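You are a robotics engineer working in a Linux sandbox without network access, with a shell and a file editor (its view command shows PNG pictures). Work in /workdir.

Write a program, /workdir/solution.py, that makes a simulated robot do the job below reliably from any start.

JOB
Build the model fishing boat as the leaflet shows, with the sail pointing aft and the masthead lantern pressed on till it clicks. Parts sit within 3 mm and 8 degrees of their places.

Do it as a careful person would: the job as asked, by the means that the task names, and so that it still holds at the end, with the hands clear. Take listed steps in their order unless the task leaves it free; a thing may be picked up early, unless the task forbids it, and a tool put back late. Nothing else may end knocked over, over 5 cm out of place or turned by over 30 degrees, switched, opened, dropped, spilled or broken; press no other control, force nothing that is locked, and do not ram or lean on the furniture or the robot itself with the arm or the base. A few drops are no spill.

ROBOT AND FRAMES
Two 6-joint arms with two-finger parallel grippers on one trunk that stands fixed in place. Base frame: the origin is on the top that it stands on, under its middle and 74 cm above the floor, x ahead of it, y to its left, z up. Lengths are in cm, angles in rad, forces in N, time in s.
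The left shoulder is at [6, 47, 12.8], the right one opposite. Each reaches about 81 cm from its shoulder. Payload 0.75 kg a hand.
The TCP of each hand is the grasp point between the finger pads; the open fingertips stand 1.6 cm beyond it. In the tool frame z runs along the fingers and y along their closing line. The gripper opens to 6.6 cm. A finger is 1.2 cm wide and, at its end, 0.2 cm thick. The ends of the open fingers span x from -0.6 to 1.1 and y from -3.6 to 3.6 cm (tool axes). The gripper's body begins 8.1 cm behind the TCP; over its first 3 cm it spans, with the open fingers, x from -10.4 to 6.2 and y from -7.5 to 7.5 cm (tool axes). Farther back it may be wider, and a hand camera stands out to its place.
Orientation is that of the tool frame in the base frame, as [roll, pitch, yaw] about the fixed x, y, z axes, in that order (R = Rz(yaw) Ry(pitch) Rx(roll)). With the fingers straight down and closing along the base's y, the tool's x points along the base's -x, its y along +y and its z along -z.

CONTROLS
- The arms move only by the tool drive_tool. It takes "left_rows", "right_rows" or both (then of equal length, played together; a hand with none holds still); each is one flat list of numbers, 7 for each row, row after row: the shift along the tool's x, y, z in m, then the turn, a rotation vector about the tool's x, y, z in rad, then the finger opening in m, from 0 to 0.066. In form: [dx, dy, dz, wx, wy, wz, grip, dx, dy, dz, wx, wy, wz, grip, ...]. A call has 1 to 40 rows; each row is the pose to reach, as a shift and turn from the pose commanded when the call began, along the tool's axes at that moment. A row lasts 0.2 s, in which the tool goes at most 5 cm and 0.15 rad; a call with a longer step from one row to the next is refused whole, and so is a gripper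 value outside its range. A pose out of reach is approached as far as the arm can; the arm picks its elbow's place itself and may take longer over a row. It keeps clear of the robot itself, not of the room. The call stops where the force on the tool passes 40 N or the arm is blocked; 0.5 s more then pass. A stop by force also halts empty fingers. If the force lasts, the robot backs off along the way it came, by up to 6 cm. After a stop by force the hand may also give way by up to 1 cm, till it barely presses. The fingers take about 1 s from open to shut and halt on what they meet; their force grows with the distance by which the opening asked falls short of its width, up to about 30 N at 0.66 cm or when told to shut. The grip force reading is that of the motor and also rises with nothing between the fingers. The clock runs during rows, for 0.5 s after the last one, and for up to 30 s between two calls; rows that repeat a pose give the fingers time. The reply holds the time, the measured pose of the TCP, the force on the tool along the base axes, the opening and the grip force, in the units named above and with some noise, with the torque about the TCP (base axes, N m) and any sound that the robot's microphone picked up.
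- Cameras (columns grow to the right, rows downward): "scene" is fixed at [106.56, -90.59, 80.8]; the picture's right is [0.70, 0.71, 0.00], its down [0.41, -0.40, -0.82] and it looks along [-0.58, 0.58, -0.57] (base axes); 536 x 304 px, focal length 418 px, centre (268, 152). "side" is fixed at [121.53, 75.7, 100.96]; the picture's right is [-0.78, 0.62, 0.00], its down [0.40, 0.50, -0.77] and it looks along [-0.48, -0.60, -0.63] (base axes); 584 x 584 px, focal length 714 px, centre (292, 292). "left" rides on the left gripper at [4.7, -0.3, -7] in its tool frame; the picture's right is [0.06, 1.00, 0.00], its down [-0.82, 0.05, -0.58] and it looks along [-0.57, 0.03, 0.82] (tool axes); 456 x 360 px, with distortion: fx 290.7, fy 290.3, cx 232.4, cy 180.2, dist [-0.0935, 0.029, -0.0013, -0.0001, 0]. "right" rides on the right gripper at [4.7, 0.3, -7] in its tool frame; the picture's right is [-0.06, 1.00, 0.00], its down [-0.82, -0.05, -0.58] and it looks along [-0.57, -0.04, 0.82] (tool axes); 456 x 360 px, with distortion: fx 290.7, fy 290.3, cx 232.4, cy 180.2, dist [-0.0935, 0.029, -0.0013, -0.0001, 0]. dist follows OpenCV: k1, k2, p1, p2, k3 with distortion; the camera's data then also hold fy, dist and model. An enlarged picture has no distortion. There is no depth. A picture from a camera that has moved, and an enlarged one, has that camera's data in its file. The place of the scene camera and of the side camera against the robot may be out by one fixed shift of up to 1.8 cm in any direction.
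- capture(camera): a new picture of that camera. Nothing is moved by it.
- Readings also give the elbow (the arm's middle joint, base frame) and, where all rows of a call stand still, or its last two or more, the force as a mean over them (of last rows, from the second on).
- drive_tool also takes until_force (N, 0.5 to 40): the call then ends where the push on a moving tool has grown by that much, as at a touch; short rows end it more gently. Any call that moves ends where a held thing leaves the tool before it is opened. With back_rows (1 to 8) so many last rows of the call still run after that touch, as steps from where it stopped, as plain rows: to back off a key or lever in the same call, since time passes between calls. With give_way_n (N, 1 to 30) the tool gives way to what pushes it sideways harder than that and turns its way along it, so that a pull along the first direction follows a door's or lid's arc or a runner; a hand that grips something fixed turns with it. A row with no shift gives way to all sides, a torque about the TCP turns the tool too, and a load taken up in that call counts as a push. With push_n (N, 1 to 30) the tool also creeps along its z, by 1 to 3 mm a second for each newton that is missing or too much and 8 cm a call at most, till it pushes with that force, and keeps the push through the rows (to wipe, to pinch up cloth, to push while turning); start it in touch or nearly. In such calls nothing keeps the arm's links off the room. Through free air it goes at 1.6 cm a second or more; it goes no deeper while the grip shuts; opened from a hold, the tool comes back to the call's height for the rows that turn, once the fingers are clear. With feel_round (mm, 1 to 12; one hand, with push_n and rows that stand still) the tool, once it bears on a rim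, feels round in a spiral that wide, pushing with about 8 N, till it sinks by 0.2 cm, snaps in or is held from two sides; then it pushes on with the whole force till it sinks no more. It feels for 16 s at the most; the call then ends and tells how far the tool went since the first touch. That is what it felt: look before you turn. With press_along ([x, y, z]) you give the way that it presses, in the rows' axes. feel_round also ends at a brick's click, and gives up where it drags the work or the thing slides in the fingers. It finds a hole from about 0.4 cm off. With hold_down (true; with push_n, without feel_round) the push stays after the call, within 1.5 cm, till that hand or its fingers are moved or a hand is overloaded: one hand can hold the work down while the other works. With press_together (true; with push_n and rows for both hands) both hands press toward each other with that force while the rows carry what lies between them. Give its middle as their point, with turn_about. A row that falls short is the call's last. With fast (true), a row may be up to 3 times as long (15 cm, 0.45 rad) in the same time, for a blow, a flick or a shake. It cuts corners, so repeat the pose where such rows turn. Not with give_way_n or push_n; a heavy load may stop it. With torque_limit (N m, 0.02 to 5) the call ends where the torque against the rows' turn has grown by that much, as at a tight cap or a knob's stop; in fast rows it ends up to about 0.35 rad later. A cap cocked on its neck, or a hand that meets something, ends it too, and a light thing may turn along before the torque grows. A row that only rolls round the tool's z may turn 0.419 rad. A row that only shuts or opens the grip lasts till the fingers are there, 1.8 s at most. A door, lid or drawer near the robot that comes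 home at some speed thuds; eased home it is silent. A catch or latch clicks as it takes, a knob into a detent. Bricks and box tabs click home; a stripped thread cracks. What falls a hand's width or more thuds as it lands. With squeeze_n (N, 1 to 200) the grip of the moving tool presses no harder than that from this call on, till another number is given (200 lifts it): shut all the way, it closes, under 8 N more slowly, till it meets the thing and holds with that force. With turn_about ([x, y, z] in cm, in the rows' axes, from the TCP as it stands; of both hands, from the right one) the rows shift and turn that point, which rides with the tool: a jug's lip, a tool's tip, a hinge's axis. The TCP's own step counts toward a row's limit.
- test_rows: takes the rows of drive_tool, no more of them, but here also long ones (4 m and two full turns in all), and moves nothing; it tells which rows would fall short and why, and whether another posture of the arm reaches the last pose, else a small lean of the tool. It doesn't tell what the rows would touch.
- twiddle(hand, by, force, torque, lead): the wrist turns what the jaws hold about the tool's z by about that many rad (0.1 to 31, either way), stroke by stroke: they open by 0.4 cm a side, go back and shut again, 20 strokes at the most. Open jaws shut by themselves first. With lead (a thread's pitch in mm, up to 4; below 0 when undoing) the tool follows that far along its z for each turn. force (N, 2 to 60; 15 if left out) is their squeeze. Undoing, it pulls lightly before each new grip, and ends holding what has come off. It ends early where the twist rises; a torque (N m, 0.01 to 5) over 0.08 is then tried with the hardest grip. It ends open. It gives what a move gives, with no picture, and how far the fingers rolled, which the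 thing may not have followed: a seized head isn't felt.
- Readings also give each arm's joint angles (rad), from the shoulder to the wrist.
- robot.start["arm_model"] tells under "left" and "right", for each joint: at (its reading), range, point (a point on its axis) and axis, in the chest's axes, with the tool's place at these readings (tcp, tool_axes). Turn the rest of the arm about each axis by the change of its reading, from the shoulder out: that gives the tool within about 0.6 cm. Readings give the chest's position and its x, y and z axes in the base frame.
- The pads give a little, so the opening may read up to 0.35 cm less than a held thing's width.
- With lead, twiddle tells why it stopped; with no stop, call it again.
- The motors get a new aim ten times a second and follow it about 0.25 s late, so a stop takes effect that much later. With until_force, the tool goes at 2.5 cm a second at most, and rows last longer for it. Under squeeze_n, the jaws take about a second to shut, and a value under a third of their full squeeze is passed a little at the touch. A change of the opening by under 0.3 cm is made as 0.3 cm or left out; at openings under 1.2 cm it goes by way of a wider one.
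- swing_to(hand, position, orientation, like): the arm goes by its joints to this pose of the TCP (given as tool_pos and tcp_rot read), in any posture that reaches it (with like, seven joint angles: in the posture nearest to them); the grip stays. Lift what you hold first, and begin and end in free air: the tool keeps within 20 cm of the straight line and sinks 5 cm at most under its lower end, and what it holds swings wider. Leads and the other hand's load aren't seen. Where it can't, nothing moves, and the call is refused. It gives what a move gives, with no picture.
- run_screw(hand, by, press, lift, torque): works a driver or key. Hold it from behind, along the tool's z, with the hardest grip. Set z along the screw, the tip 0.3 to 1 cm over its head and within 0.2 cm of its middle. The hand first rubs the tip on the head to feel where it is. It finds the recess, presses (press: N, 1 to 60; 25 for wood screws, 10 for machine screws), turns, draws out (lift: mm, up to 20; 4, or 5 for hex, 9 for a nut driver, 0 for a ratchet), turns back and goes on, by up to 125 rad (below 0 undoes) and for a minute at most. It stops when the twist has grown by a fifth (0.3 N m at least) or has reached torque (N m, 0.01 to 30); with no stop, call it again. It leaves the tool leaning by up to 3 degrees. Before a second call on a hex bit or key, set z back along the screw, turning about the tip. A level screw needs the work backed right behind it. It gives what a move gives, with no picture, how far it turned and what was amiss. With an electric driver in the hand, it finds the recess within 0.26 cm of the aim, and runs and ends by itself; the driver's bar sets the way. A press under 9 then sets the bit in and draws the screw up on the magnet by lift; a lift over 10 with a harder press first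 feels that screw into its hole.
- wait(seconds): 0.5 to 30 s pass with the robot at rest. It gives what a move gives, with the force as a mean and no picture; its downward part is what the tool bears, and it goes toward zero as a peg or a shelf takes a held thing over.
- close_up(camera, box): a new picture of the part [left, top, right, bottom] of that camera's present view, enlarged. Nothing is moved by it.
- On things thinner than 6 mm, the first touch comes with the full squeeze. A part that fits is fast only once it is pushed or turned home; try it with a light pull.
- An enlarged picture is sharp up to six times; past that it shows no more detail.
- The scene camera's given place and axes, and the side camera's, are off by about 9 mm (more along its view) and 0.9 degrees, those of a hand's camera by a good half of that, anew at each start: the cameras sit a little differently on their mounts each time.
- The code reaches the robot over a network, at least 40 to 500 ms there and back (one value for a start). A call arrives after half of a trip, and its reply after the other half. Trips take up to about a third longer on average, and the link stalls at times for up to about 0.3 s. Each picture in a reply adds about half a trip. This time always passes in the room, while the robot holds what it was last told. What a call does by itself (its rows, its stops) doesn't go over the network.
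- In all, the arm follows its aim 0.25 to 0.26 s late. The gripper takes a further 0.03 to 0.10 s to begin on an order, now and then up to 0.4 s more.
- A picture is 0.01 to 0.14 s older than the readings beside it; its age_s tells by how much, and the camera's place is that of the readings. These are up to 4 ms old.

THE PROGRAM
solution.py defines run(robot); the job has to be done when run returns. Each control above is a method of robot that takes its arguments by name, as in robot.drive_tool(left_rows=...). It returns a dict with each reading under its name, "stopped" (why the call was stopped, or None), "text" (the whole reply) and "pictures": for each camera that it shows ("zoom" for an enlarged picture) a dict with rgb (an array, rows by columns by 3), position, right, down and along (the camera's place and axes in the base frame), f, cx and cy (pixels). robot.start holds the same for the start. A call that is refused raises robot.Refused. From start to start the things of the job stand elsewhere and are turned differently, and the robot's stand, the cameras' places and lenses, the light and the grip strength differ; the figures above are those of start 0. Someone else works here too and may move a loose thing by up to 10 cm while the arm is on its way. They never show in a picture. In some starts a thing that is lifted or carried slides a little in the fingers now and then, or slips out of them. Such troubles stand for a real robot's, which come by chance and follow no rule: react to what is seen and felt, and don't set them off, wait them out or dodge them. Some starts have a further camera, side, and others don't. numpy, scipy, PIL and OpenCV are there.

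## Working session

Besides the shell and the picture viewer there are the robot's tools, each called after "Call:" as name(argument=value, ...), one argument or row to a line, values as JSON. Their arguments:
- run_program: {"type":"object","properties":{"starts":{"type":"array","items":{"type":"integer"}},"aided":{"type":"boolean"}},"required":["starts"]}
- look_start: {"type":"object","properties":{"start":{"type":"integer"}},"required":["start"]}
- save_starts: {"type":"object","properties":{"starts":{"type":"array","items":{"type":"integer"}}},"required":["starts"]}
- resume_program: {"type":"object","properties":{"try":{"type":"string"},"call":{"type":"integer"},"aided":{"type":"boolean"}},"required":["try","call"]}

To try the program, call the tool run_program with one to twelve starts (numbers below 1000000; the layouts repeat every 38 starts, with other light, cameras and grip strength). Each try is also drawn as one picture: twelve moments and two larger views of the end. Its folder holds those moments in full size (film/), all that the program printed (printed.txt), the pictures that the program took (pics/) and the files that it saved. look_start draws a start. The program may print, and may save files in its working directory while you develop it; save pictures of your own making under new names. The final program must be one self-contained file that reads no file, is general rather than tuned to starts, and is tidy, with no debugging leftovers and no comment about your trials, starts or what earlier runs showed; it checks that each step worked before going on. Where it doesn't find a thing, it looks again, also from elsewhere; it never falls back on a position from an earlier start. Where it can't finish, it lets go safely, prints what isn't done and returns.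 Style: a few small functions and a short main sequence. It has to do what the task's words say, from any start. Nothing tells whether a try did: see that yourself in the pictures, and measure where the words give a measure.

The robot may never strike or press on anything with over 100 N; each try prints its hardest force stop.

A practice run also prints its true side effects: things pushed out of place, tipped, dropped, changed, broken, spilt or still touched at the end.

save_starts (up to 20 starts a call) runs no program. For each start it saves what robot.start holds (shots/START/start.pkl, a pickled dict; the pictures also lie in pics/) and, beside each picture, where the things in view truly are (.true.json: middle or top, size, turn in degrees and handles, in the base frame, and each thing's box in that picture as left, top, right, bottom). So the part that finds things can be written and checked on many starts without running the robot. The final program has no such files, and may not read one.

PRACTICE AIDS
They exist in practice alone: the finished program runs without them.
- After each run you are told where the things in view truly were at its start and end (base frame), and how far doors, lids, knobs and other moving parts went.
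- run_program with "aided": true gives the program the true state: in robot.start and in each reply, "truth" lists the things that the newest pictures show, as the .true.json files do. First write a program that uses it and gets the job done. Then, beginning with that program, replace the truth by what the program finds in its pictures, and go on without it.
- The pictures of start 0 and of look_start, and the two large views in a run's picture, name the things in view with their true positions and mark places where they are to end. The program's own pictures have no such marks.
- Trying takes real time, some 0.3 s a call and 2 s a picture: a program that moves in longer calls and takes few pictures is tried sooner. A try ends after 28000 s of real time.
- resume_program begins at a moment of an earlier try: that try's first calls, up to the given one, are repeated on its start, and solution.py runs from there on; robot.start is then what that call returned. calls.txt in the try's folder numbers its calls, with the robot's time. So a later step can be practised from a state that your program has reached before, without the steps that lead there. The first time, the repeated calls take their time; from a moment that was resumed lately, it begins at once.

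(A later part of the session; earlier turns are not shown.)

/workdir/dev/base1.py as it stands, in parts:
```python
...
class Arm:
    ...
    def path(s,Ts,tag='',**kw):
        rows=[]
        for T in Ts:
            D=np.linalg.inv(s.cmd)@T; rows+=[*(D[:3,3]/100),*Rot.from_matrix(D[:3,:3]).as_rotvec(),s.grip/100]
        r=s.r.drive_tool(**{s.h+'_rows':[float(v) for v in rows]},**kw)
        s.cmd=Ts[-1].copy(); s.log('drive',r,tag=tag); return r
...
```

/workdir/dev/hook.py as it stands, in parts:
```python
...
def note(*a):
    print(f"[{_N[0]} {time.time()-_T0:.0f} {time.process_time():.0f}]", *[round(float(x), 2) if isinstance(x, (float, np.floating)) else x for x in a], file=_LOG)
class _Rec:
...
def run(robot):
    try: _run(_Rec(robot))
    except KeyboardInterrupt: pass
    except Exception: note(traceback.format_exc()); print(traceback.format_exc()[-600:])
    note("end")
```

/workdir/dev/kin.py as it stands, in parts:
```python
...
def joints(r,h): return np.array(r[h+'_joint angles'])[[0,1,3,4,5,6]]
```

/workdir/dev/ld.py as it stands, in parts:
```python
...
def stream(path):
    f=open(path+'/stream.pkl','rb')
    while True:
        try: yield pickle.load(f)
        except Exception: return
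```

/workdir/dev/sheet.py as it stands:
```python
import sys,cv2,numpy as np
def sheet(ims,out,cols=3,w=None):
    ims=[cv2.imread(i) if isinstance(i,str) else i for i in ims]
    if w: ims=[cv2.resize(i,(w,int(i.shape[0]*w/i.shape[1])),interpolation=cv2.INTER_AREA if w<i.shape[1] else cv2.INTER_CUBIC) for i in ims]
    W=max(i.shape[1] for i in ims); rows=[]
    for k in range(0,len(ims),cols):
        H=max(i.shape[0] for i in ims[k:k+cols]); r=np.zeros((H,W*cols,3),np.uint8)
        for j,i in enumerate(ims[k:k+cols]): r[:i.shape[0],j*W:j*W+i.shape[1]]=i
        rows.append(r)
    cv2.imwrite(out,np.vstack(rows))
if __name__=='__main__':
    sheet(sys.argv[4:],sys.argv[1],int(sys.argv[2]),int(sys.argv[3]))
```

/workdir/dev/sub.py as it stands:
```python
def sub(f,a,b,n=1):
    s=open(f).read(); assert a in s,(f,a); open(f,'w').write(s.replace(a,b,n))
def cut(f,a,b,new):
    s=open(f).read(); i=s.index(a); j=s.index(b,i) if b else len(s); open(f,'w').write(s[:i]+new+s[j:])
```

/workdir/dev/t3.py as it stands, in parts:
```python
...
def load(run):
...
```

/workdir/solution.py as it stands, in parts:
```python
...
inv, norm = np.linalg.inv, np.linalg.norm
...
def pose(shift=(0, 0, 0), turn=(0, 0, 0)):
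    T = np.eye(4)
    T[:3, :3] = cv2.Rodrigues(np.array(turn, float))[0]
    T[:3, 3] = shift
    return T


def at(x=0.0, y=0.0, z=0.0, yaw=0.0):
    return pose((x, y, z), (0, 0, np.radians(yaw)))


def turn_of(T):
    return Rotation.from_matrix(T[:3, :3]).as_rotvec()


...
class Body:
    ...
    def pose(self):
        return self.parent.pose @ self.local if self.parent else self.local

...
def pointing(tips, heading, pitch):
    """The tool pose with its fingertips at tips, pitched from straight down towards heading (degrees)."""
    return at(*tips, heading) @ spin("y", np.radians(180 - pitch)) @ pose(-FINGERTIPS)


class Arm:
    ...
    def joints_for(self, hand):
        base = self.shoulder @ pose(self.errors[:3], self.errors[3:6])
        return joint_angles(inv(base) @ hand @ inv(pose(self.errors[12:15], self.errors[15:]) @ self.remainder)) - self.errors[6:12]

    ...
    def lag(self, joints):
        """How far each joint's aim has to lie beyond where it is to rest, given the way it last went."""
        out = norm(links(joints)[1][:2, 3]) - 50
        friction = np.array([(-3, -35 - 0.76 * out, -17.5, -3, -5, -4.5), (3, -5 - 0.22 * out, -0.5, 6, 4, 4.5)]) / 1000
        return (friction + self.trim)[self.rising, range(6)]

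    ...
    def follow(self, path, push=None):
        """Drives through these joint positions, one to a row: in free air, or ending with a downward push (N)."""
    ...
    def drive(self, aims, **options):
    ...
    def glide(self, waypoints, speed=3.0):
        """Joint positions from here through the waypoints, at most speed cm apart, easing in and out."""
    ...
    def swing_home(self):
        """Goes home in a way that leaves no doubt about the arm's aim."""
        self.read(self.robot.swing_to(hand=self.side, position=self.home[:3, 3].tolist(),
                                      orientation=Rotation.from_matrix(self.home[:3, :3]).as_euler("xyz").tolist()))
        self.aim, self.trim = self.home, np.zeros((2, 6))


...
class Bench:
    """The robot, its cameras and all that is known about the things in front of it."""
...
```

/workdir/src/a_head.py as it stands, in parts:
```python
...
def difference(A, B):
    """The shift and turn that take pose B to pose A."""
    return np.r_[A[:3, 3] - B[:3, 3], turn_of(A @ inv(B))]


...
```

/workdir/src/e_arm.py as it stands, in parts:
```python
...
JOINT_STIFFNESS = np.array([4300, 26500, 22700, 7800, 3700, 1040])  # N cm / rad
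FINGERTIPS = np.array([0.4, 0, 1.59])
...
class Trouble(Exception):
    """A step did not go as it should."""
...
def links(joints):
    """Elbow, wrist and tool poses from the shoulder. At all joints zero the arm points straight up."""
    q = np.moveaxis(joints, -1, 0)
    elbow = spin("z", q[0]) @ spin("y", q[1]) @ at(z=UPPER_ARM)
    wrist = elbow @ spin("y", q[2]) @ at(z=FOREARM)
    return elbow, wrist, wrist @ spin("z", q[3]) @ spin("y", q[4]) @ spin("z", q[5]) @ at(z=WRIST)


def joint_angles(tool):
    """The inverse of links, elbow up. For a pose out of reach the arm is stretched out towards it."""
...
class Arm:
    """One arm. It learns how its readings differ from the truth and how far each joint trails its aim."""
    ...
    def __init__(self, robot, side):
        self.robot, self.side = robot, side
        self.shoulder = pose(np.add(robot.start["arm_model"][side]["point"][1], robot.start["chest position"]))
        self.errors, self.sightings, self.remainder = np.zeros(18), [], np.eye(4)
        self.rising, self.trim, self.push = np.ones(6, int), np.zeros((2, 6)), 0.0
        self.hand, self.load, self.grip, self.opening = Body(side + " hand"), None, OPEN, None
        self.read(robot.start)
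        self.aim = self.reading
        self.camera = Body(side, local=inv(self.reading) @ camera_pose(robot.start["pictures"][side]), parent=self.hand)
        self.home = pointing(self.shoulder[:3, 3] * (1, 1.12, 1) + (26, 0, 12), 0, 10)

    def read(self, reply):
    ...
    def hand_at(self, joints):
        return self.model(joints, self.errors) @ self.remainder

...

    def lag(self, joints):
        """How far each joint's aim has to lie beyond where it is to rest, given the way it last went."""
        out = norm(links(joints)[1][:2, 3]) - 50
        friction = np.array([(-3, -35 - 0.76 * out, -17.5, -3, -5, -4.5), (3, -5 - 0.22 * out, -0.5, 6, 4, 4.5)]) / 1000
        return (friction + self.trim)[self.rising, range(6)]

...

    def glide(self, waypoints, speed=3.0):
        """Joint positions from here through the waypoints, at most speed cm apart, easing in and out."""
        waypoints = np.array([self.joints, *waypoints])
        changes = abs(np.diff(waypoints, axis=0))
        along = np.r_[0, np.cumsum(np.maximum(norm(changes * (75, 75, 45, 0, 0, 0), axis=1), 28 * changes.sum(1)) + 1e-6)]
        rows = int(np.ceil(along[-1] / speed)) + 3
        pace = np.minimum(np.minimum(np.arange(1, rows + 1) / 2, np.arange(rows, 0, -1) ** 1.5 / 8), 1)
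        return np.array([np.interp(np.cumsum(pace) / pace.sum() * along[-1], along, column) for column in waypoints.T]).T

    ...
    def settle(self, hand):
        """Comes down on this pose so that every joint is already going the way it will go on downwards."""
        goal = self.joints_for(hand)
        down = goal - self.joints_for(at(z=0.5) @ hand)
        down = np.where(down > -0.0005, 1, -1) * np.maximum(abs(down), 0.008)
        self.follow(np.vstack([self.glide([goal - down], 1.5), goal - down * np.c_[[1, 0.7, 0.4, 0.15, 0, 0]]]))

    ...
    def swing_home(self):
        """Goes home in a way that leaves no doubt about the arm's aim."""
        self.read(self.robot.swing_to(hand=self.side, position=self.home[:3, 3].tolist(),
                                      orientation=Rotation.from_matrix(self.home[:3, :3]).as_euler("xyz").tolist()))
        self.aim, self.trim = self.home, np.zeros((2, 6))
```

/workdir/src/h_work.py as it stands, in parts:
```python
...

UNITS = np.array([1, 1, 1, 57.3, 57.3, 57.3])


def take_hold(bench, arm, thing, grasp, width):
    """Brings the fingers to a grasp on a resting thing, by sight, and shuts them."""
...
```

```bash
cd /workdir && python - <<'E'
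import sys; sys.path.insert(0,'/workdir/dev')
from ld import *
class R: pass
S=list(stream('/workdir/runs/009_start12')); r=R(); r.start=S[0][2]; a=Arm(r,'right')
D=[S[n][2] for n in range(52,165) if S[n][0]=='drive_tool']
print('idle pos sd',np.std([d['left_tool_pos'] for d in D],0),'rot',np.std([np.unwrap([d['left_tcp_rot'][k] for d in D]) for k in range(3)],1),'chest',np.std([d['chest position'] for d in D],0))
print(r.start['arm_model']['right'])
X=[]
for d in D:
    a.read(d); q=np.delete(d['right_joint angles'],2); X.append(a.joints-q)
X=np.array(X); print(X.mean(0),X.std(0)*1000)
off=np.median(X,0)
E=np.array([difference(a.shoulder@links(np.delete(d['right_joint angles'],2)+off)[2],(a.read(d),a.reading)[1]) for d in D]); print(E[4:18]*[10,10,10,1e3,1e3,1e3])
Q=np.array([d['right_joint angles'] for d in D]); C=2*np.pi/4096
for k in (0,1,3,4,5,6): z=np.exp(2j*np.pi*Q[:,k]/C).mean(); print(k,abs(z),np.angle(z)/2/np.pi)
for n in range(70,90):
    if S[n][0]=='capture': p=S[n][2]['pictures']['right']; print(p['position'],p['along'],p['right'])
E
```

```text
idle pos sd [0.005 0.    0.   ] rot [0. 0. 0.] chest [0. 0. 0.]
{'at': [0.90059, 0.25185, 0.0, 1.20148, -0.00035, 1.70571, 0.895], 'range': [[-3.05433, 3.05433], [-1.81514, 1.22173], [0.0, 0.0], [0.03491, 3.10669], [-3.05433, 3.05433], [-1.8326, 2.19911], [-3.05433, 3.05433]], 'point': [[6.0, -47.0, -4.8], [6.0, -47.0, 0.0], [6.0, -47.0, 0.0], [14.23, -36.62, 27.57], [26.57, -21.05, 29.91], [32.73, -13.27, 31.08], [32.62, -13.42, 20.61]], 'axis': [[0.0, 0.0, 1.0], [-0.7837, 0.6212, 0.0], [0.0, 0.0, 0.0], [-0.7837, 0.6212, 0.0], [0.6169, 0.7783, 0.117], [-0.7837, 0.6212, -0.0004], [-0.0107, -0.0141, -0.9998]], 'slides': [False, False, False, False, False, False, False], 'tcp': [32.53, -13.55, 11.11], 'tool_axes': [[-0.9999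, -0.0047, 0.01], [-0.0049, 0.9999, -0.014], [-0.0099, -0.0141, -0.9999]]}
[-0.     0.195 -0.194  0.001 -0.001  0.   ] [0.819 0.751 1.485 0.881 1.552 1.063]
[[ 0.372  0.294 -0.138 -1.042 -1.397  0.418]
 [ 0.007  0.158  0.336 -0.89  -2.126  0.302]
 [-0.461  0.268 -0.607 -1.398 -0.17   0.878]
 [-0.594  0.26  -0.257 -1.387 -0.151  0.668]
 [-0.677  0.3    0.172  0.578  0.088  1.965]
 [ 0.473 -0.064  0.232 -0.628 -0.729 -1.194]
 [-0.043 -0.232 -0.403 -0.953  0.757 -0.785]
 [ 0.159  0.141  0.467  0.623  0.307 -0.473]
 [ 0.572 -0.051  0.576  3.224  0.1   -0.08 ]
 [ 0.278  0.004  0.556  0.715 -0.045  1.004]
 [ 0.196 -0.144  0.458  0.82  -0.067 -1.366]
 [ 0.254 -0.311  0.218 -0.386 -0.742 -0.617]
 [-0.458  0.039 -0.124 -0.209  0.649  1.3  ]
 [ 0.697 -0.533  0.418  0.005 -0.831 -0.519]]
0 0.3365270383859754 0.1144420932743584
1 0.1825616746725886 0.31873481043387886
3 0.3119552810480896 0.3531272366550223
4 0.17190793691328837 -0.20238164379251997
5 0.04312322671885828 0.3468915081307515
6 0.019876423596466183 0.43275454460759166
[36.19 -6.71 21.33] [ 0.275  0.66  -0.699] [-0.924  0.383 -0.001]
[36.12 -6.66 20.92] [ 0.269  0.655 -0.706] [-0.926  0.377 -0.003]
[36.19 -6.65 21.05] [ 0.267  0.654 -0.708] [-0.927  0.376 -0.003]
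[36.25 -6.87 21.07] [ 0.274  0.656 -0.703] [-0.925  0.38  -0.007]
[36.32 -6.67 20.93] [ 0.268  0.653 -0.709] [-0.924  0.381  0.002]
```

```bash
cd /workdir && cat > dev/x2.py <<'E'


def run(robot):
    bench = Bench(robot)
    for arm in bench.arms: arm.swing_home()
    arm = bench.arms[0]; C = 2 * np.pi / 4096
    arm.follow(arm.glide([arm.joints_for(pointing((38, -1, 28), 54, 20)), arm.joints_for(pointing((38, -1, 15), 54, 15))]))
    g = arm.joints.copy(); up = np.array([1, 1, 1, 1, -1, 1]); arm.rising = (up > 0) * 1; L = arm.lag(g)
    def go(qs, tag):
        arm.drive([arm.shoulder @ links(q)[2] for q in qs])
        note(tag, "aim", (qs[-1] - g - L) / C, "q", (arm.joints - g) / C, (arm.reading[:3, 3] - (arm.shoulder @ links(g)[2])[:3, 3]) * 10)
    back = g + L - up * np.array([.015, .045, .03, .02, .02, .02])
    for k in range(4):
        go([back] * 3 + [g + L - up * .008 * f for f in (1, .7, .4, .15, 0, 0)], "rep")
    for k in range(3):
        go([g + L] * 5, "hold")
    for k in range(1, 13):
        go([g + L + up * C * k / 3] * 3, "inc")
    for k in range(4):
        go([back] * 3 + [g + L + up * C * k / 4 - up * .008 * f for f in np.r_[np.linspace(1, 0, 10), 0, 0]], "slow")
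    mid = g + L - up * np.array([3, 16, 8.5, 4.5, 4.5, 4.5]) / 1000
    for k in range(6):
        go([mid + up * C * k / 2 + up * np.array([3, 16, 8.5, 4.5, 4.5, 4.5]) / 1000 * a * (-1) ** i for i, a in enumerate(np.r_[np.linspace(4, 0.8, 14), 0])], "dither")
E
cat src/[a-g]*.py dev/x2.py dev/hook.py > solution.py
```

```text
(no output)
```

Call:
run_program(
  starts=[12],
  aided=true,
)

```text
start 12: the program ran to its end; ended at 61 s after 28 calls; force stops 0; side effects: none; picture: runs/010_start12/film.png
truly, at the start (base frame, cm): model boat hull middle [49.0, -5.0, 6.2], turned 90.0 degrees; cabin block middle [47.9, -39.8, 1.7], turned 99.0 degrees; wheelhouse block middle [46.5, -30.9, 1.9], turned 99.0 degrees; wheelhouse roof middle [56.2, -38.5, 1.7], turned 99.0 degrees; boat funnel middle [54.4, -29.6, 3.1], turned 99.0 degrees; red side lantern middle [64.5, -39.2, 1.4], turned 99.0 degrees; green side lantern middle [63.6, -33.8, 1.4], turned 99.0 degrees; model lifebuoy middle [62.7, -27.8, 1.0], turned 99.0 degrees; foremast middle [45.1, 24.0, 6.5], turned 90.0 degrees; mizzen sail middle [45.1, 32.6, 6.0], turned 90.0 degrees; hatch cover middle [53.6, 24.6, 1.4], turned 90.0 degrees; model capstan middle [53.6, 34.1, 1.8], turned 90.0 degrees; lookout barrel middle [62.1, 24.6, 1.2], turned 90.0 degrees; masthead lantern middle [62.1, 34.1, 1.6], turned 90.0 degrees; boat leaflet middle [18.2, -0.4, 13.3], turned 95.0 degrees; teal parts tray middle [55.1, -34.6, 0.6], turned 99.0 degrees
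truly, at the end (base frame, cm): model boat hull middle [49.0, -5.0, 6.2], turned 90.0 degrees; cabin block middle [47.9, -39.8, 1.7], turned 99.0 degrees; wheelhouse block middle [46.5, -30.9, 1.9], turned 99.0 degrees; wheelhouse roof middle [56.2, -38.5, 1.7], turned 99.0 degrees; boat funnel middle [54.4, -29.6, 3.1], turned 99.0 degrees; red side lantern middle [64.5, -39.2, 1.4], turned 99.0 degrees; green side lantern middle [63.6, -33.8, 1.4], turned 99.0 degrees; model lifebuoy middle [62.7, -27.8, 1.0], turned 99.0 degrees; foremast middle [45.1, 24.0, 6.5], turned 90.0 degrees; mizzen sail middle [45.1, 32.6, 6.0], turned 90.0 degrees; hatch cover middle [53.6, 24.6, 1.4], turned 90.0 degrees; model capstan middle [53.6, 34.1, 1.8], turned 90.0 degrees; lookout barrel middle [62.1, 24.6, 1.2], turned 90.0 degrees; masthead lantern middle [62.1, 34.1, 1.6], turned 90.0 degrees; boat leaflet middle [18.2, -0.4, 13.3], turned 95.0 degrees; teal parts tray middle [53.6, 29.1, 1.2], turned 90.0 degrees
n qs])
    ~~~~~~~~~^^^^^^^^^^^^^^^^^^^^^^^^^^^^^^^^^^^^^^^^^^
  File "solution.py", line 764, in drive
    self.read(self.robot.drive_tool(**{self.side + "_rows": rows}, **options))
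              ~~~~~~~~~~~~~~~~~~~~~^^^^^^^^^^^^^^^^^^^^^^^^^^^^^^^^^^^^^^^^^^
  File "solution.py", line 1160, in call
    r = getattr(s._r, name)(**kw); _N[0] += 1
           ~~~~~~~~~~~~^^
Refused: row 2 steps farther than a row can; nothing moved
```

```bash
cd /workdir && cat runs/010_start12/notes.txt | sed 's/  */ /g' | cut -d']' -f2-
```

```text
 rep aim [0. 0. 0. 0. 0. 0.] q [-1.45 0.64 5.77 -0.96 -5.73 -1.1 ] [ 1.3 -0.8 -3.2]
 rep aim [0. 0. 0. 0. 0. 0.] q [-3.42 -0.32 4.33 0.61 -2.08 -2.15] [ 1.9 -2.1 -1.9]
 rep aim [0. 0. 0. 0. 0. 0.] q [-2.37 1.27 3.04 1.69 -1.76 -1.39] [ 1.1 -1.1 -2.6]
 rep aim [0. 0. 0. 0. 0. 0.] q [-2.12 2.24 9.11 1.58 -4.23 -0.44] [ 0.4 -1.8 -6.5]
 hold aim [0. 0. 0. 0. 0. 0.] q [-2.12 2.24 9.11 1.58 -4.23 -0.44] [ 0.4 -1.8 -6.5]
 hold aim [0. 0. 0. 0. 0. 0.] q [-2.12 2.24 9.11 1.58 -4.23 -0.44] [ 0.4 -1.8 -6.5]
 hold aim [0. 0. 0. 0. 0. 0.] q [-2.12 2.24 9.11 1.58 -4.23 -0.44] [ 0.4 -1.8 -6.5]
 inc aim [ 0.33 0.33 0.33 0.33 -0.33 0.33] q [-2.12 2.24 9.11 1.58 -4.23 -0.44] [ 0.4 -1.8 -6.5]
 inc aim [ 0.67 0.67 0.67 0.67 -0.67 0.67] q [-1.54 2.24 9.12 1.09 -4.21 1.51] [ 0.1 -1.6 -6.5]
 inc aim [ 1. 1. 1. 1. -1. 1.] q [-1.57 2.65 8.42 1.1 -3.93 1.47] [ 0.2 -1.5 -6.5]
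 inc aim [ 1.33 1.33 1.33 1.33 -1.33 1.33] q [-1. 2.46 8.74 0.96 -4.05 2.05] [-0.2 -1.3 -6.5]
 inc aim [ 1.67 1.67 1.67 1.67 -1.67 1.67] q [-0.99 4.15 8.04 5.13 -3.86 -1.45] [-1.1 -0.4 -7.6]
 inc aim [ 2. 2. 2. 2. -2. 2.] q [-0.81 4.23 8.36 5.09 -4.25 -1.26] [-1.2 -0.3 -7.8]
 inc aim [ 2.33 2.33 2.33 2.33 -2.33 2.33] q [-0.81 4.23 8.36 5.09 -4.25 -1.26] [-1.2 -0.3 -7.8]
 inc aim [ 2.67 2.67 2.67 2.67 -2.67 2.67] q [-0.64 4.3 8.23 5.04 -4.19 -1.08] [-1.3 -0.2 -7.8]
 inc aim [ 3. 3. 3. 3. -3. 3.] q [-0.64 4.3 8.23 5.04 -4.19 -1.08] [-1.3 -0.2 -7.8]
 inc aim [ 3.33 3.33 3.33 3.33 -3.33 3.33] q [ 1.06 4.59 9.04 6.12 -5.33 -0.32] [-2.7 0.9 -8.4]
 inc aim [ 3.67 3.67 3.67 3.67 -3.67 3.67] q [ 1.27 5.32 9.33 5.62 -5.04 1.9 ] [-2.8 0.8 -9.2]
 inc aim [ 4. 4. 4. 4. -4. 4.] q [ 2.16 8.36 7.09 6.13 -3.91 2.66] [ -3.3 1.7 -10.7]
 slow aim [0. 0. 0. 0. 0. 0.] q [-0.5 2.78 8.86 -1.52 -4.41 1.88] [ 0.1 -1.4 -6.8]
 slow aim [ 0.25 0.25 0.25 0.25 -0.25 0.25] q [-1.34 1.21 6.85 -0.31 -1.52 1.99] [ 0.2 -1.9 -4.6]
 slow aim [ 0.5 0.5 0.5 0.5 -0.5 0.5] q [-2.24 1.77 4.71 0.12 -4.53 -0.24] [ 1.6 -1. -3.7]
 slow aim [ 0.75 0.75 0.75 0.75 -0.75 0.75] q [-2.26 3.15 5.94 2.4 -3.94 -1.42] [ 0.8 -1. -5.6]
 Traceback (most recent call last):
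 File "solution.py", line 1195, in run
 try: _run(_Rec(robot))
 ~~~~^^^^^^^^^^^^^
 File "solution.py", line 1143, in run
) / 1000 * a * (-1) ** i for i, a in enumerate(np.r_[np.linspace(4, 0.8, 14), 0])], "dither")
 ~~^^^^^^^^^^^^^^^^^^^^^^^^^^^^^^^^^^^^^^^^^^^^^^^^^^^^^^^^^^^^^^^^^^^^^^^^^^^^^^^^^^^^^^^^^^^^^^^^^^^^^^^^^^^^^^^^^^^^^^^^^^^^^^^^^^^^^^^^^^^^^^^^^^^^^^^^^^^^^^^
 File "solution.py", line 1130, in go
 for q in qs])
 ~~~~~~~~~^^^^^^^^^^^^^^^^^^^^^^^^^^^^^^^^^^^^^^^^^^
 File "solution.py", line 764, in drive
 self.read(self.robot.drive_tool(**{self.side + "_rows": rows}, **options))
 ~~~~~~~~~~~~~~~~~~~~~^^^^^^^^^^^^^^^^^^^^^^^^^^^^^^^^^^^^^^^^^^
 File "solution.py", line 1160, in call
 += 1
 ~~~~~~~~~~~~^^
)
Refused: row 2 steps farther than a row can; nothing moved

 end
```

```bash
cd /workdir && python - <<'E'
import sys; sys.path.insert(0,'dev')
from sub import *
cut('src/e_arm.py','    def lag(self','    def glide','''    def lags(self, joints):
        """How far each joint's aim has to lie beyond where it is to rest: when falling, and when rising."""
        out = norm(links(joints)[1][:2, 3]) - 50
        return np.array([(-3, -35 - 0.76 * out, -17.5, -3, -5, -4.5), (3, -5 - 0.22 * out, -0.5, 6, 4, 4.5)]) / 1000 + self.trim

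    def lag(self, joints):
        return self.lags(joints)[self.rising, range(6)]

    def jacobian(self, joints, point):
        """Shift and turn of a point of the hand (rows) for each joint's turn (columns)."""
        *moved, still = self.hand_at(joints + 0.001 * np.eye(7, 6)) @ pose(point)
        return np.array([difference(T, still) for T in moved]).T / 0.001

    def follow(self, path, push=None):
        """Drives through these joint positions, one to a row: in free air, or ending with a downward push (N)."""
        aims, farthest = [], self.joints
        for joints, self.push in zip(path, np.linspace(self.push, push or 0, len(path) + 1)[1:]):
            going = abs(joints - farthest) > 0.0025
            self.rising = np.where(going, joints > farthest, self.rising)
            farthest = np.where(going | ((joints > farthest) == self.rising), joints, farthest)
            aims.append(joints + self.lag(joints) - (self.push and self.push * self.jacobian(joints, FINGERTIPS)[2] / JOINT_STIFFNESS))
        for first in range(0, len(aims), 40):
            self.drive(aims[first:first + 40])
        if push is None:
            self.trim[self.rising, range(6)] += 0.3 * (np.ptp(path, axis=0) > 0.006) * (path[-1] - self.joints).clip(-0.015, 0.015)

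    def drive(self, aims):
        steps = inv(links(self.aim)[2]) @ links(np.array(aims))[2]
        rows = [float(value) for step in steps for value in (*step[:3, 3] / 100, *turn_of(step), self.grip / 100)]
        self.read(self.robot.drive_tool(**{self.side + "_rows": rows}))
        self.aim = aims[-1]
        if self.reply["stopped"]:
            self.aim = self.joints + self.lag(self.joints)
            raise Trouble(f"the {self.side} arm stopped: {self.reply['stopped']}")

    def creep(self, hand, point, tolerance):
        """Edges a point of the hand towards where this pose has it, in steps small enough for sticking joints.

        A joint that has to turn back jumps, so the others are used in its place as far as they can be."""
        weights = 1 / np.array([0.01, 0.01, 0.04, 0.008, 0.008, 0.005])
        for _ in range(8):
            gap = difference(hand @ pose(point), self.hand.pose @ pose(point))
            note("   creep", gap * UNITS)
            if norm(gap[:2]) < tolerance and abs(gap[2]) < 0.1 and abs(gap[5]) < tolerance / 4:
                return True
            rows, step = weights[:, None] * self.jacobian(self.joints, point), self.rising - 0.5
            ease = np.array([0.002, 0.002, 0.004, 0.006, 0.006, 0.01])
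            for _ in range(3):
                ease = np.where((step > 0) == self.rising, ease, np.array([0.0003, 0.0002, 0.0008, 0.003, 0.003, 0.005]))
                step = np.linalg.solve(rows.T @ rows + np.diag(ease ** -2), rows.T @ (weights * gap.clip(-0.3, 0.3)))
            before = self.lag(self.joints)
            self.rising = np.where(abs(step) > 0.0012, step > 0, self.rising)
            self.drive([self.aim + 0.8 * step + 0.65 * (self.lag(self.joints) - before)])
        return False

''')
sub('src/e_arm.py',"self.aim = self.reading\n","self.aim = self.joints\n")
sub('src/e_arm.py',"self.aim, self.trim = self.home, np.zeros((2, 6))","self.aim, self.push = joint_angles(inv(self.shoulder) @ self.home), 0.0")
sub('src/h_work.py',"UNITS = np.array([1, 1, 1, 57.3, 57.3, 57.3])\n\n\n","")
sub('dev/hook.py',"_T0 =","UNITS = np.array([1, 1, 1, 57.3, 57.3, 57.3])\n_T0 =")
sub('dev/hook.py','''*[round(float(x), 2) if isinstance(x, (float, np.floating)) else x for x in a]''','''*[round(float(x), 2) if isinstance(x, (float, np.floating)) else "[" + " ".join(f"{v:.2f}".replace("0.", ".", abs(v) < 1) for v in x) + "]" if isinstance(x, (np.ndarray, tuple)) and np.ndim(x) == 1 else x for x in a]''')
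sub('dev/hook.py','abs(v) < 1)','int(abs(v) < .995))')
sub('dev/hook.py',"print(traceback.format_exc()[-600:])","print(traceback.format_exc()[-200:])")
E
cat > dev/x2.py <<'E'


def run(robot):
    bench = Bench(robot)
    for arm in bench.arms: arm.swing_home()
    arm = bench.arms[0]; rng = np.random.default_rng(0)
    arm.follow(arm.glide([arm.joints_for(pointing((42, -30, 28), 30, 20)), arm.joints_for(pointing((39, -1, 28), 54, 20)), arm.joints_for(pointing((39, -1, 18), 54, 20))]))
    for k in range(10):
        G = pointing(np.array((39, -1, 16)) + rng.uniform(-1, 1, 3), 54, 20 + 2 * k)
        arm.settle(at(z=0.3) @ G); note("go")
        arm.creep(G, FINGERTIPS, 0.035); note("down")
        arm.creep(at(z=-0.6) @ G, FINGERTIPS, 0.1)
E
cat src/[a-g]*.py dev/x2.py dev/hook.py > solution.py
```

```text
(no output)
```

Call:
run_program(
  starts=[12],
  aided=true,
)

```text
start 12: the program ran to its end; ended at 132 s after 117 calls; force stops 0; side effects: none; picture: runs/011_start12/film.png
truly, at the start (base frame, cm): model boat hull middle [49.0, -5.0, 6.2], turned 90.0 degrees; cabin block middle [47.9, -39.8, 1.7], turned 99.0 degrees; wheelhouse block middle [46.5, -30.9, 1.9], turned 99.0 degrees; wheelhouse roof middle [56.2, -38.5, 1.7], turned 99.0 degrees; boat funnel middle [54.4, -29.6, 3.1], turned 99.0 degrees; red side lantern middle [64.5, -39.2, 1.4], turned 99.0 degrees; green side lantern middle [63.6, -33.8, 1.4], turned 99.0 degrees; model lifebuoy middle [62.7, -27.8, 1.0], turned 99.0 degrees; foremast middle [45.1, 24.0, 6.5], turned 90.0 degrees; mizzen sail middle [45.1, 32.6, 6.0], turned 90.0 degrees; hatch cover middle [53.6, 24.6, 1.4], turned 90.0 degrees; model capstan middle [53.6, 34.1, 1.8], turned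 90.0 degrees; lookout barrel middle [62.1, 24.6, 1.2], turned 90.0 degrees; masthead lantern middle [62.1, 34.1, 1.6], turned 90.0 degrees; boat leaflet middle [18.2, -0.4, 13.3], turned 95.0 degrees; teal parts tray middle [55.1, -34.6, 0.6], turned 99.0 degrees
truly, at the end (base frame, cm): model boat hull middle [49.0, -5.0, 6.2], turned 90.0 degrees; cabin block middle [47.9, -39.8, 1.7], turned 99.0 degrees; wheelhouse block middle [46.5, -30.9, 1.9], turned 99.0 degrees; wheelhouse roof middle [56.2, -38.5, 1.7], turned 99.0 degrees; boat funnel middle [54.4, -29.6, 3.1], turned 99.0 degrees; red side lantern middle [64.5, -39.2, 1.4], turned 99.0 degrees; green side lantern middle [63.6, -33.8, 1.4], turned 99.0 degrees; model lifebuoy middle [62.7, -27.8, 1.0], turned 99.0 degrees; foremast middle [45.1, 24.0, 6.5], turned 90.0 degrees; mizzen sail middle [45.1, 32.6, 6.0], turned 90.0 degrees; hatch cover middle [53.6, 24.6, 1.4], turned 90.0 degrees; model capstan middle [53.6, 34.1, 1.8], turned 90.0 degrees; lookout barrel middle [62.1, 24.6, 1.2], turned 90.0 degrees; masthead lantern middle [62.1, 34.1, 1.6], turned 90.0 degrees; boat leaflet middle [18.2, -0.4, 13.3], turned 95.0 degrees; teal parts tray middle [53.6, 29.1, 1.2], turned 90.0 degrees
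```

```bash
cd /workdir && cat runs/011_start12/notes.txt | sed 's/  */ /g' | cut -d']' -f2- | sed 's/creep//' | awk '{ if($1=="go") printf "\n"; if ($1 ~ /^\[/) printf " %s %s %s]", $1,$2,$3; else printf " %s", $0 }'; tail -3 runs/011_start12/notes.txt
```

```text
  go [.10 -.07 -.03] [.09 -.06 -.01] [.03 .01 .09]  down [.03 .01 -.51] [-.08 -.07 -.28] [-.10 .08 .02] [.01 .05 .09]
  go [.10 -.04 .07] [.15 .03 .31] [-.05 -.03 .05] [-.05 -.03 .04] [-.01 .03 .04]  down [-.01 .03 -.56] [.03 -.02 -.60] [.04 -.04 -.55] [.00 -.08 -.57] [-.09 .04 -.43] [-.11 .05 -.07] [.10 -.08 -.05] [-.05 .02 .06]
  go [.03 -.02 -.15] [.03 -.01 -.15] [.02 .05 -.07] [.03 .05 .11] [.01 .01 .35] [.01 .01 .35] [.01 -.01 .16] [-.03 -.04 -.04]  down [-.03 -.04 -.68] [-.00 -.00 -.65] [-.02 -.02 -.67] [-.11 .01 -.47] [-.01 -.02 -.29] [.03 -.05 .02]
  go [-.06 .03 -.37] [-.06 .03 -.23] [.04 -.03 .09] [.10 .03 .21] [.05 -.00 .20] [.02 -.00 .02]  down [.02 -.00 -.58] [.02 .00 -.55] [-.03 -.06 -.35] [-.06 .01 -.05]
  go [-.01 .08 -.33] [.01 .06 -.12] [.06 -.05 .10] [.02 -.09 .14] [-.02 -.00 .20] [.04 .12 .25] [-.01 .04 .12] [.07 -.07 -.08]  down [.03 -.14 -.74] [-.13 -.11 -.75] [-.13 -.09 -.74] [.01 .03 -.58] [.09 .15 .05] [.04 .13 .04] [-.06 -.09 -.09] [-.08 .04 -.04]
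  go [.12 -.01 -.18] [.11 -.00 -.10] [.09 -.03 -.02] [-.04 .03 .15] [-.04 .03 .15] [-.04 .05 .16] [-.04 .13 .23] [-.02 -.06 .09]  down [-.04 -.03 -.65] [-.04 -.02 -.66] [-.04 -.08 -.60] [.06 -.12 -.30] [.02 .05 .07]
  go [-.02 .05 -.34] [-.01 .01 -.11] [.13 -.08 .10] [.03 .06 .29] [-.01 .07 .25] [-.03 .05 -.04] [-.03 .05 -.08] [.02 .01 -.08]  down [.02 .01 -.68] [.01 .02 -.57] [-.07 -.09 -.46] [.00 -.03 -.07]
  go [.05 .01 -.36] [.06 .05 .05] [.01 .02 .17] [.01 .02 .17] [-.00 .02 .17] [-.00 .03 .18] [-.07 -.09 -.18] [-.04 -.11 -.18]  down [-.01 -.05 -.72] [.02 .06 -.53] [.00 .10 -.15] [.01 .01 -.13] [-.04 -.08 -.09]
  go [-.07 .05 -.20] [-.00 .00 -.02]  down [-.00 .00 -.62] [.02 -.01 -.47] [.02 -.01 -.38] [.03 .01 .01]
  go [-.14 .00 -.33] [-.05 -.07 -.05] [.16 .08 .23] [.01 .06 .14] [-.03 .02 .06] [-.00 -.00 .06]  down [-.00 -.00 -.54] [-.02 -.02 -.55] [-.03 -.02 -.52] [.13 .01 -.07] [.11 -.04 -.06] [-.09 -.09 -.09] [.01 .12 .10] [.06 .03 .13]  end[115 99 1]    creep [.01 .12 .10 1.08 -.58 .35]
[116 100 1]    creep [.06 .03 .13 1.08 -.58 -.05]
[117 100 1] end
```

```bash
cd /workdir && cat > dev/x2.py <<'E'


def run(robot):
    bench = Bench(robot)
    for arm in bench.arms: arm.swing_home()
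    arm = bench.arms[0]; C = 2 * np.pi / 4096
    arm.follow(arm.glide([arm.joints_for(pointing((42, -30, 28), 30, 20)), arm.joints_for(pointing((39, -1, 28), 54, 20)), arm.joints_for(pointing((39, -1, 18), 54, 20))]))
    log = []
    for j, n in enumerate((12, 30, 22, 16, 16, 12)):
        for d in [1] * n + [-1] * n:
            arm.drive([arm.aim + d * C * np.eye(6)[j]]); log.append((j, arm.aim, arm.joints, np.delete(arm.reply["right_joint angles"], 2), arm.reading[:3, 3]))
    pickle.dump(log, open("log.pkl", "wb"))
    mid = arm.joints + arm.lags(arm.joints).mean(0); g = arm.joints
    for amp in ([6, 24, 14, 9, 9, 9], [6, 0, 0, 9, 9, 9]):
      for k in range(8):
        arm.drive([mid + np.array(amp) / 1000 * a * (-1) ** (i // 2) for i, a in enumerate(np.r_[np.linspace(1.1, 0.2, 20), 0])])
        note("dither", (arm.joints - g) / C, (arm.reading[:3, 3] - (arm.shoulder @ links(g)[2])[:3, 3]) * 10)
E
cat src/[a-g]*.py dev/x2.py dev/hook.py > solution.py
```

```text
(no output)
```

Call:
run_program(
  starts=[12],
  aided=true,
)

```text
start 12: the program ran to its end; ended at 264 s after 236 calls; force stops 0; side effects: none; picture: runs/012_start12/film.png
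truly, at the start (base frame, cm): model boat hull middle [49.0, -5.0, 6.2], turned 90.0 degrees; cabin block middle [47.9, -39.8, 1.7], turned 99.0 degrees; wheelhouse block middle [46.5, -30.9, 1.9], turned 99.0 degrees; wheelhouse roof middle [56.2, -38.5, 1.7], turned 99.0 degrees; boat funnel middle [54.4, -29.6, 3.1], turned 99.0 degrees; red side lantern middle [64.5, -39.2, 1.4], turned 99.0 degrees; green side lantern middle [63.6, -33.8, 1.4], turned 99.0 degrees; model lifebuoy middle [62.7, -27.8, 1.0], turned 99.0 degrees; foremast middle [45.1, 24.0, 6.5], turned 90.0 degrees; mizzen sail middle [45.1, 32.6, 6.0], turned 90.0 degrees; hatch cover middle [53.6, 24.6, 1.4], turned 90.0 degrees; model capstan middle [53.6, 34.1, 1.8], turned 90.0 degrees; lookout barrel middle [62.1, 24.6, 1.2], turned 90.0 degrees; masthead lantern middle [62.1, 34.1, 1.6], turned 90.0 degrees; boat leaflet middle [18.2, -0.4, 13.3], turned 95.0 degrees; teal parts tray middle [55.1, -34.6, 0.6], turned 99.0 degrees
truly, at the end (base frame, cm): model boat hull middle [49.0, -5.0, 6.2], turned 90.0 degrees; cabin block middle [47.9, -39.8, 1.7], turned 99.0 degrees; wheelhouse block middle [46.5, -30.9, 1.9], turned 99.0 degrees; wheelhouse roof middle [56.2, -38.5, 1.7], turned 99.0 degrees; boat funnel middle [54.4, -29.6, 3.1], turned 99.0 degrees; red side lantern middle [64.5, -39.2, 1.4], turned 99.0 degrees; green side lantern middle [63.6, -33.8, 1.4], turned 99.0 degrees; model lifebuoy middle [62.7, -27.8, 1.0], turned 99.0 degrees; foremast middle [45.1, 24.0, 6.5], turned 90.0 degrees; mizzen sail middle [45.1, 32.6, 6.0], turned 90.0 degrees; hatch cover middle [53.6, 24.6, 1.4], turned 90.0 degrees; model capstan middle [53.6, 34.1, 1.8], turned 90.0 degrees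; lookout barrel middle [62.1, 24.6, 1.2], turned 90.0 degrees; masthead lantern middle [62.1, 34.1, 1.6], turned 90.0 degrees; boat leaflet middle [18.2, -0.4, 13.3], turned 95.0 degrees; teal parts tray middle [53.6, 29.1, 1.2], turned 90.0 degrees
```

```bash
cd /workdir && cut -d']' -f2- runs/012_start12/notes.txt; python - <<'E'
import pickle,numpy as np,cv2
L=pickle.load(open('runs/012_start12/log.pkl','rb')); C=2*np.pi/4096
A,Q,R=[np.array([l[k] for l in L])/C for k in (1,2,3)]
R=R+np.median(Q-R,0)
im=np.full((6*170,1520,3),255,np.uint8)
for j in range(6):
    lo=min(A[:,j].min(),Q[:,j].min()); hi=max(A[:,j].max(),Q[:,j].max()); s=160/(hi-lo)
    for X,c in ((A,(0,0,255)),(R,(0,180,0)),(Q,(255,0,0))):
        cv2.polylines(im,[np.int32(np.c_[np.arange(len(L))*7,j*170+165-(X[:,j]-lo)*s])],False,c,1,cv2.LINE_AA)
    cv2.putText(im,f'q{j+1} span {hi-lo:.0f}',(1380,j*170+60),0,.5,(0,0,0))
cv2.imwrite('tmp/st.png',im)
E
```

```text
 dither [-.41 -3.19 -.78 .42 6.56 -1.13] [-1.00 -1.80 2.50]
 dither [-.52 -2.17 -5.57 .20 7.74 -.59] [-.30 -1.10 4.20]
 dither [-.59 -2.82 2.70 1.34 .11 -2.14] [-.50 -.90 .90]
 dither [.85 -1.78 .32 2.54 1.42 -1.73] [-1.60 .30 1.20]
 dither [1.44 1.68 -4.59 -.12 4.22 2.59] [-.90 .80 .70]
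 dither [-.46 -.42 -5.27 .96 5.02 -.72] [.00 -.20 2.80]
 dither [.41 -.71 .52 2.35 .16 -3.31] [-1.00 .40 .30]
 dither [.38 -1.45 -.95 2.38 3.67 -3.36] [-1.40 -.20 1.40]
 dither [-.63 -1.64 -2.89 1.97 7.11 -1.75] [-.90 -1.20 2.30]
 dither [.64 -1.61 -2.00 .94 4.89 -2.73] [-1.30 -.40 2.00]
 dither [.62 -.94 -2.23 .38 4.47 2.91] [-1.00 -.30 1.60]
 dither [-.11 -1.70 -.76 .55 5.71 -1.50] [-1.00 -1.30 1.30]
 dither [-1.18 -1.52 -.70 1.81 4.80 -1.61] [-.40 -1.40 1.20]
 dither [.42 -.96 -3.73 1.24 5.97 -1.80] [-1.10 -.30 2.30]
 dither [-.44 -1.68 -2.67 1.97 4.33 -2.19] [-.60 -.50 2.50]
 dither [.03 -1.41 -1.23 .47 3.94 -1.34] [-.70 -.70 1.50]
 end
```

View /workdir/tmp/st.png

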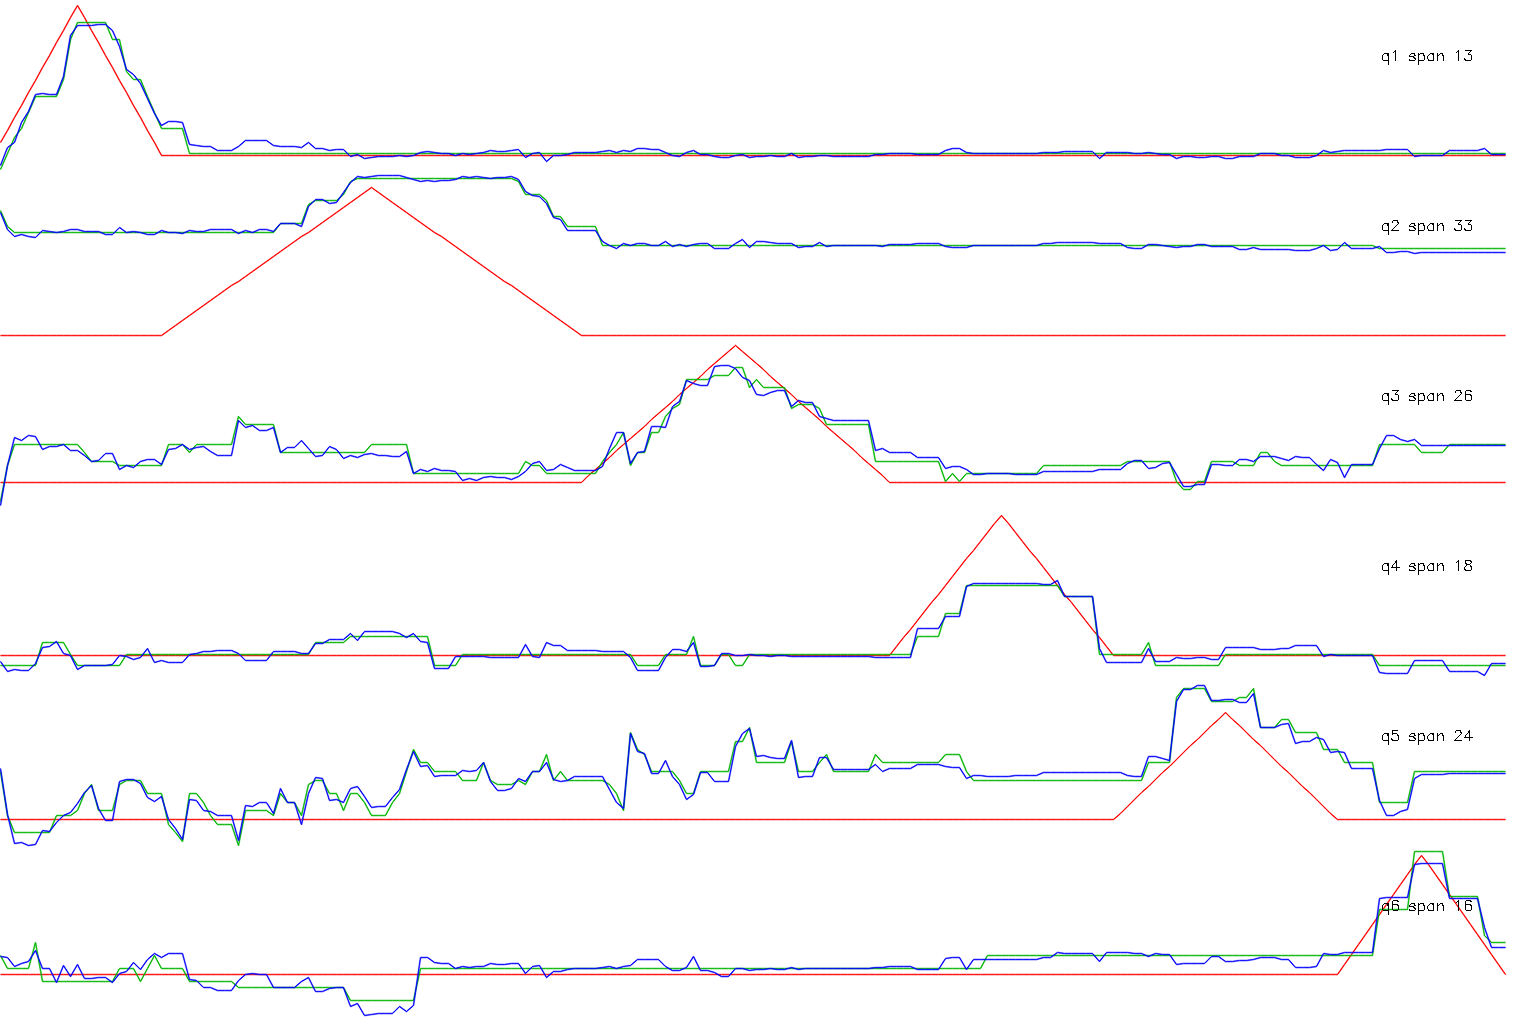

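```bash
cd /workdir && python - <<'E'
import sys; sys.path.insert(0,'dev')
from sub import *
cut('dev/x2.py','    log = []',None,'''    log = []
    for amp in (0.008, 0.02):
      for j, n in ((0, 8), (2, 14), (3, 12), (4, 12)):
        for d in [1] * n + [-1] * n:
            arm.drive([arm.aim + d * C * np.eye(6)[j] + amp * k * np.eye(6)[5] for k in (2, 0, 2, 0)]); log.append((j, arm.aim, arm.joints, np.delete(arm.reply["right_joint angles"], 2), arm.reading[:3, 3]))
    pickle.dump(log, open("log.pkl", "wb"))
''')
E
cat > dev/t16.py <<'E'
import pickle,numpy as np,cv2,sys
L=pickle.load(open(sys.argv[1]+'/log.pkl','rb')); C=2*np.pi/4096
A,Q,R=[np.array([l[k] for l in L])/C for k in (1,2,3)]
R=R+np.median(Q-R,0)
im=np.full((6*130,1400,3),255,np.uint8)
for j in range(6):
    lo=min(A[:,j].min(),Q[:,j].min()); hi=max(A[:,j].max(),Q[:,j].max()); s=120/(hi-lo)
    for X,c in ((A,(0,0,255)),(R,(0,180,0)),(Q,(255,0,0))):
        cv2.polylines(im,[np.int32(np.c_[np.arange(len(L))*1280/len(L),j*130+125-(X[:,j]-lo)*s])],False,c,1,cv2.LINE_AA)
    cv2.putText(im,f'q{j+1} span {hi-lo:.0f}',(1290,j*130+60),0,.5,(0,0,0))
cv2.imwrite('tmp/st.png',im)
E
cat src/[a-g]*.py dev/x2.py dev/hook.py > solution.py
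```

```text
(no output)
```

Call:
run_program(
  starts=[12],
  aided=true,
)

```text
start 12: the program ran to its end; ended at 274 s after 188 calls; force stops 0; side effects: none; picture: runs/013_start12/film.png
truly, at the start (base frame, cm): model boat hull middle [49.0, -5.0, 6.2], turned 90.0 degrees; cabin block middle [47.9, -39.8, 1.7], turned 99.0 degrees; wheelhouse block middle [46.5, -30.9, 1.9], turned 99.0 degrees; wheelhouse roof middle [56.2, -38.5, 1.7], turned 99.0 degrees; boat funnel middle [54.4, -29.6, 3.1], turned 99.0 degrees; red side lantern middle [64.5, -39.2, 1.4], turned 99.0 degrees; green side lantern middle [63.6, -33.8, 1.4], turned 99.0 degrees; model lifebuoy middle [62.7, -27.8, 1.0], turned 99.0 degrees; foremast middle [45.1, 24.0, 6.5], turned 90.0 degrees; mizzen sail middle [45.1, 32.6, 6.0], turned 90.0 degrees; hatch cover middle [53.6, 24.6, 1.4], turned 90.0 degrees; model capstan middle [53.6, 34.1, 1.8], turned 90.0 degrees; lookout barrel middle [62.1, 24.6, 1.2], turned 90.0 degrees; masthead lantern middle [62.1, 34.1, 1.6], turned 90.0 degrees; boat leaflet middle [18.2, -0.4, 13.3], turned 95.0 degrees; teal parts tray middle [55.1, -34.6, 0.6], turned 99.0 degrees
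truly, at the end (base frame, cm): model boat hull middle [49.0, -5.0, 6.2], turned 90.0 degrees; cabin block middle [47.9, -39.8, 1.7], turned 99.0 degrees; wheelhouse block middle [46.5, -30.9, 1.9], turned 99.0 degrees; wheelhouse roof middle [56.2, -38.5, 1.7], turned 99.0 degrees; boat funnel middle [54.4, -29.6, 3.1], turned 99.0 degrees; red side lantern middle [64.5, -39.2, 1.4], turned 99.0 degrees; green side lantern middle [63.6, -33.8, 1.4], turned 99.0 degrees; model lifebuoy middle [62.7, -27.8, 1.0], turned 99.0 degrees; foremast middle [45.1, 24.0, 6.5], turned 90.0 degrees; mizzen sail middle [45.1, 32.6, 6.0], turned 90.0 degrees; hatch cover middle [53.6, 24.6, 1.4], turned 90.0 degrees; model capstan middle [53.6, 34.1, 1.8], turned 90.0 degrees; lookout barrel middle [62.1, 24.6, 1.2], turned 90.0 degrees; masthead lantern middle [62.1, 34.1, 1.6], turned 90.0 degrees; boat leaflet middle [18.2, -0.4, 13.3], turned 95.0 degrees; teal parts tray middle [53.6, 29.1, 1.2], turned 90.0 degrees
```

```bash
cd /workdir && python dev/t16.py runs/013_start12
```

```text
(no output)
```

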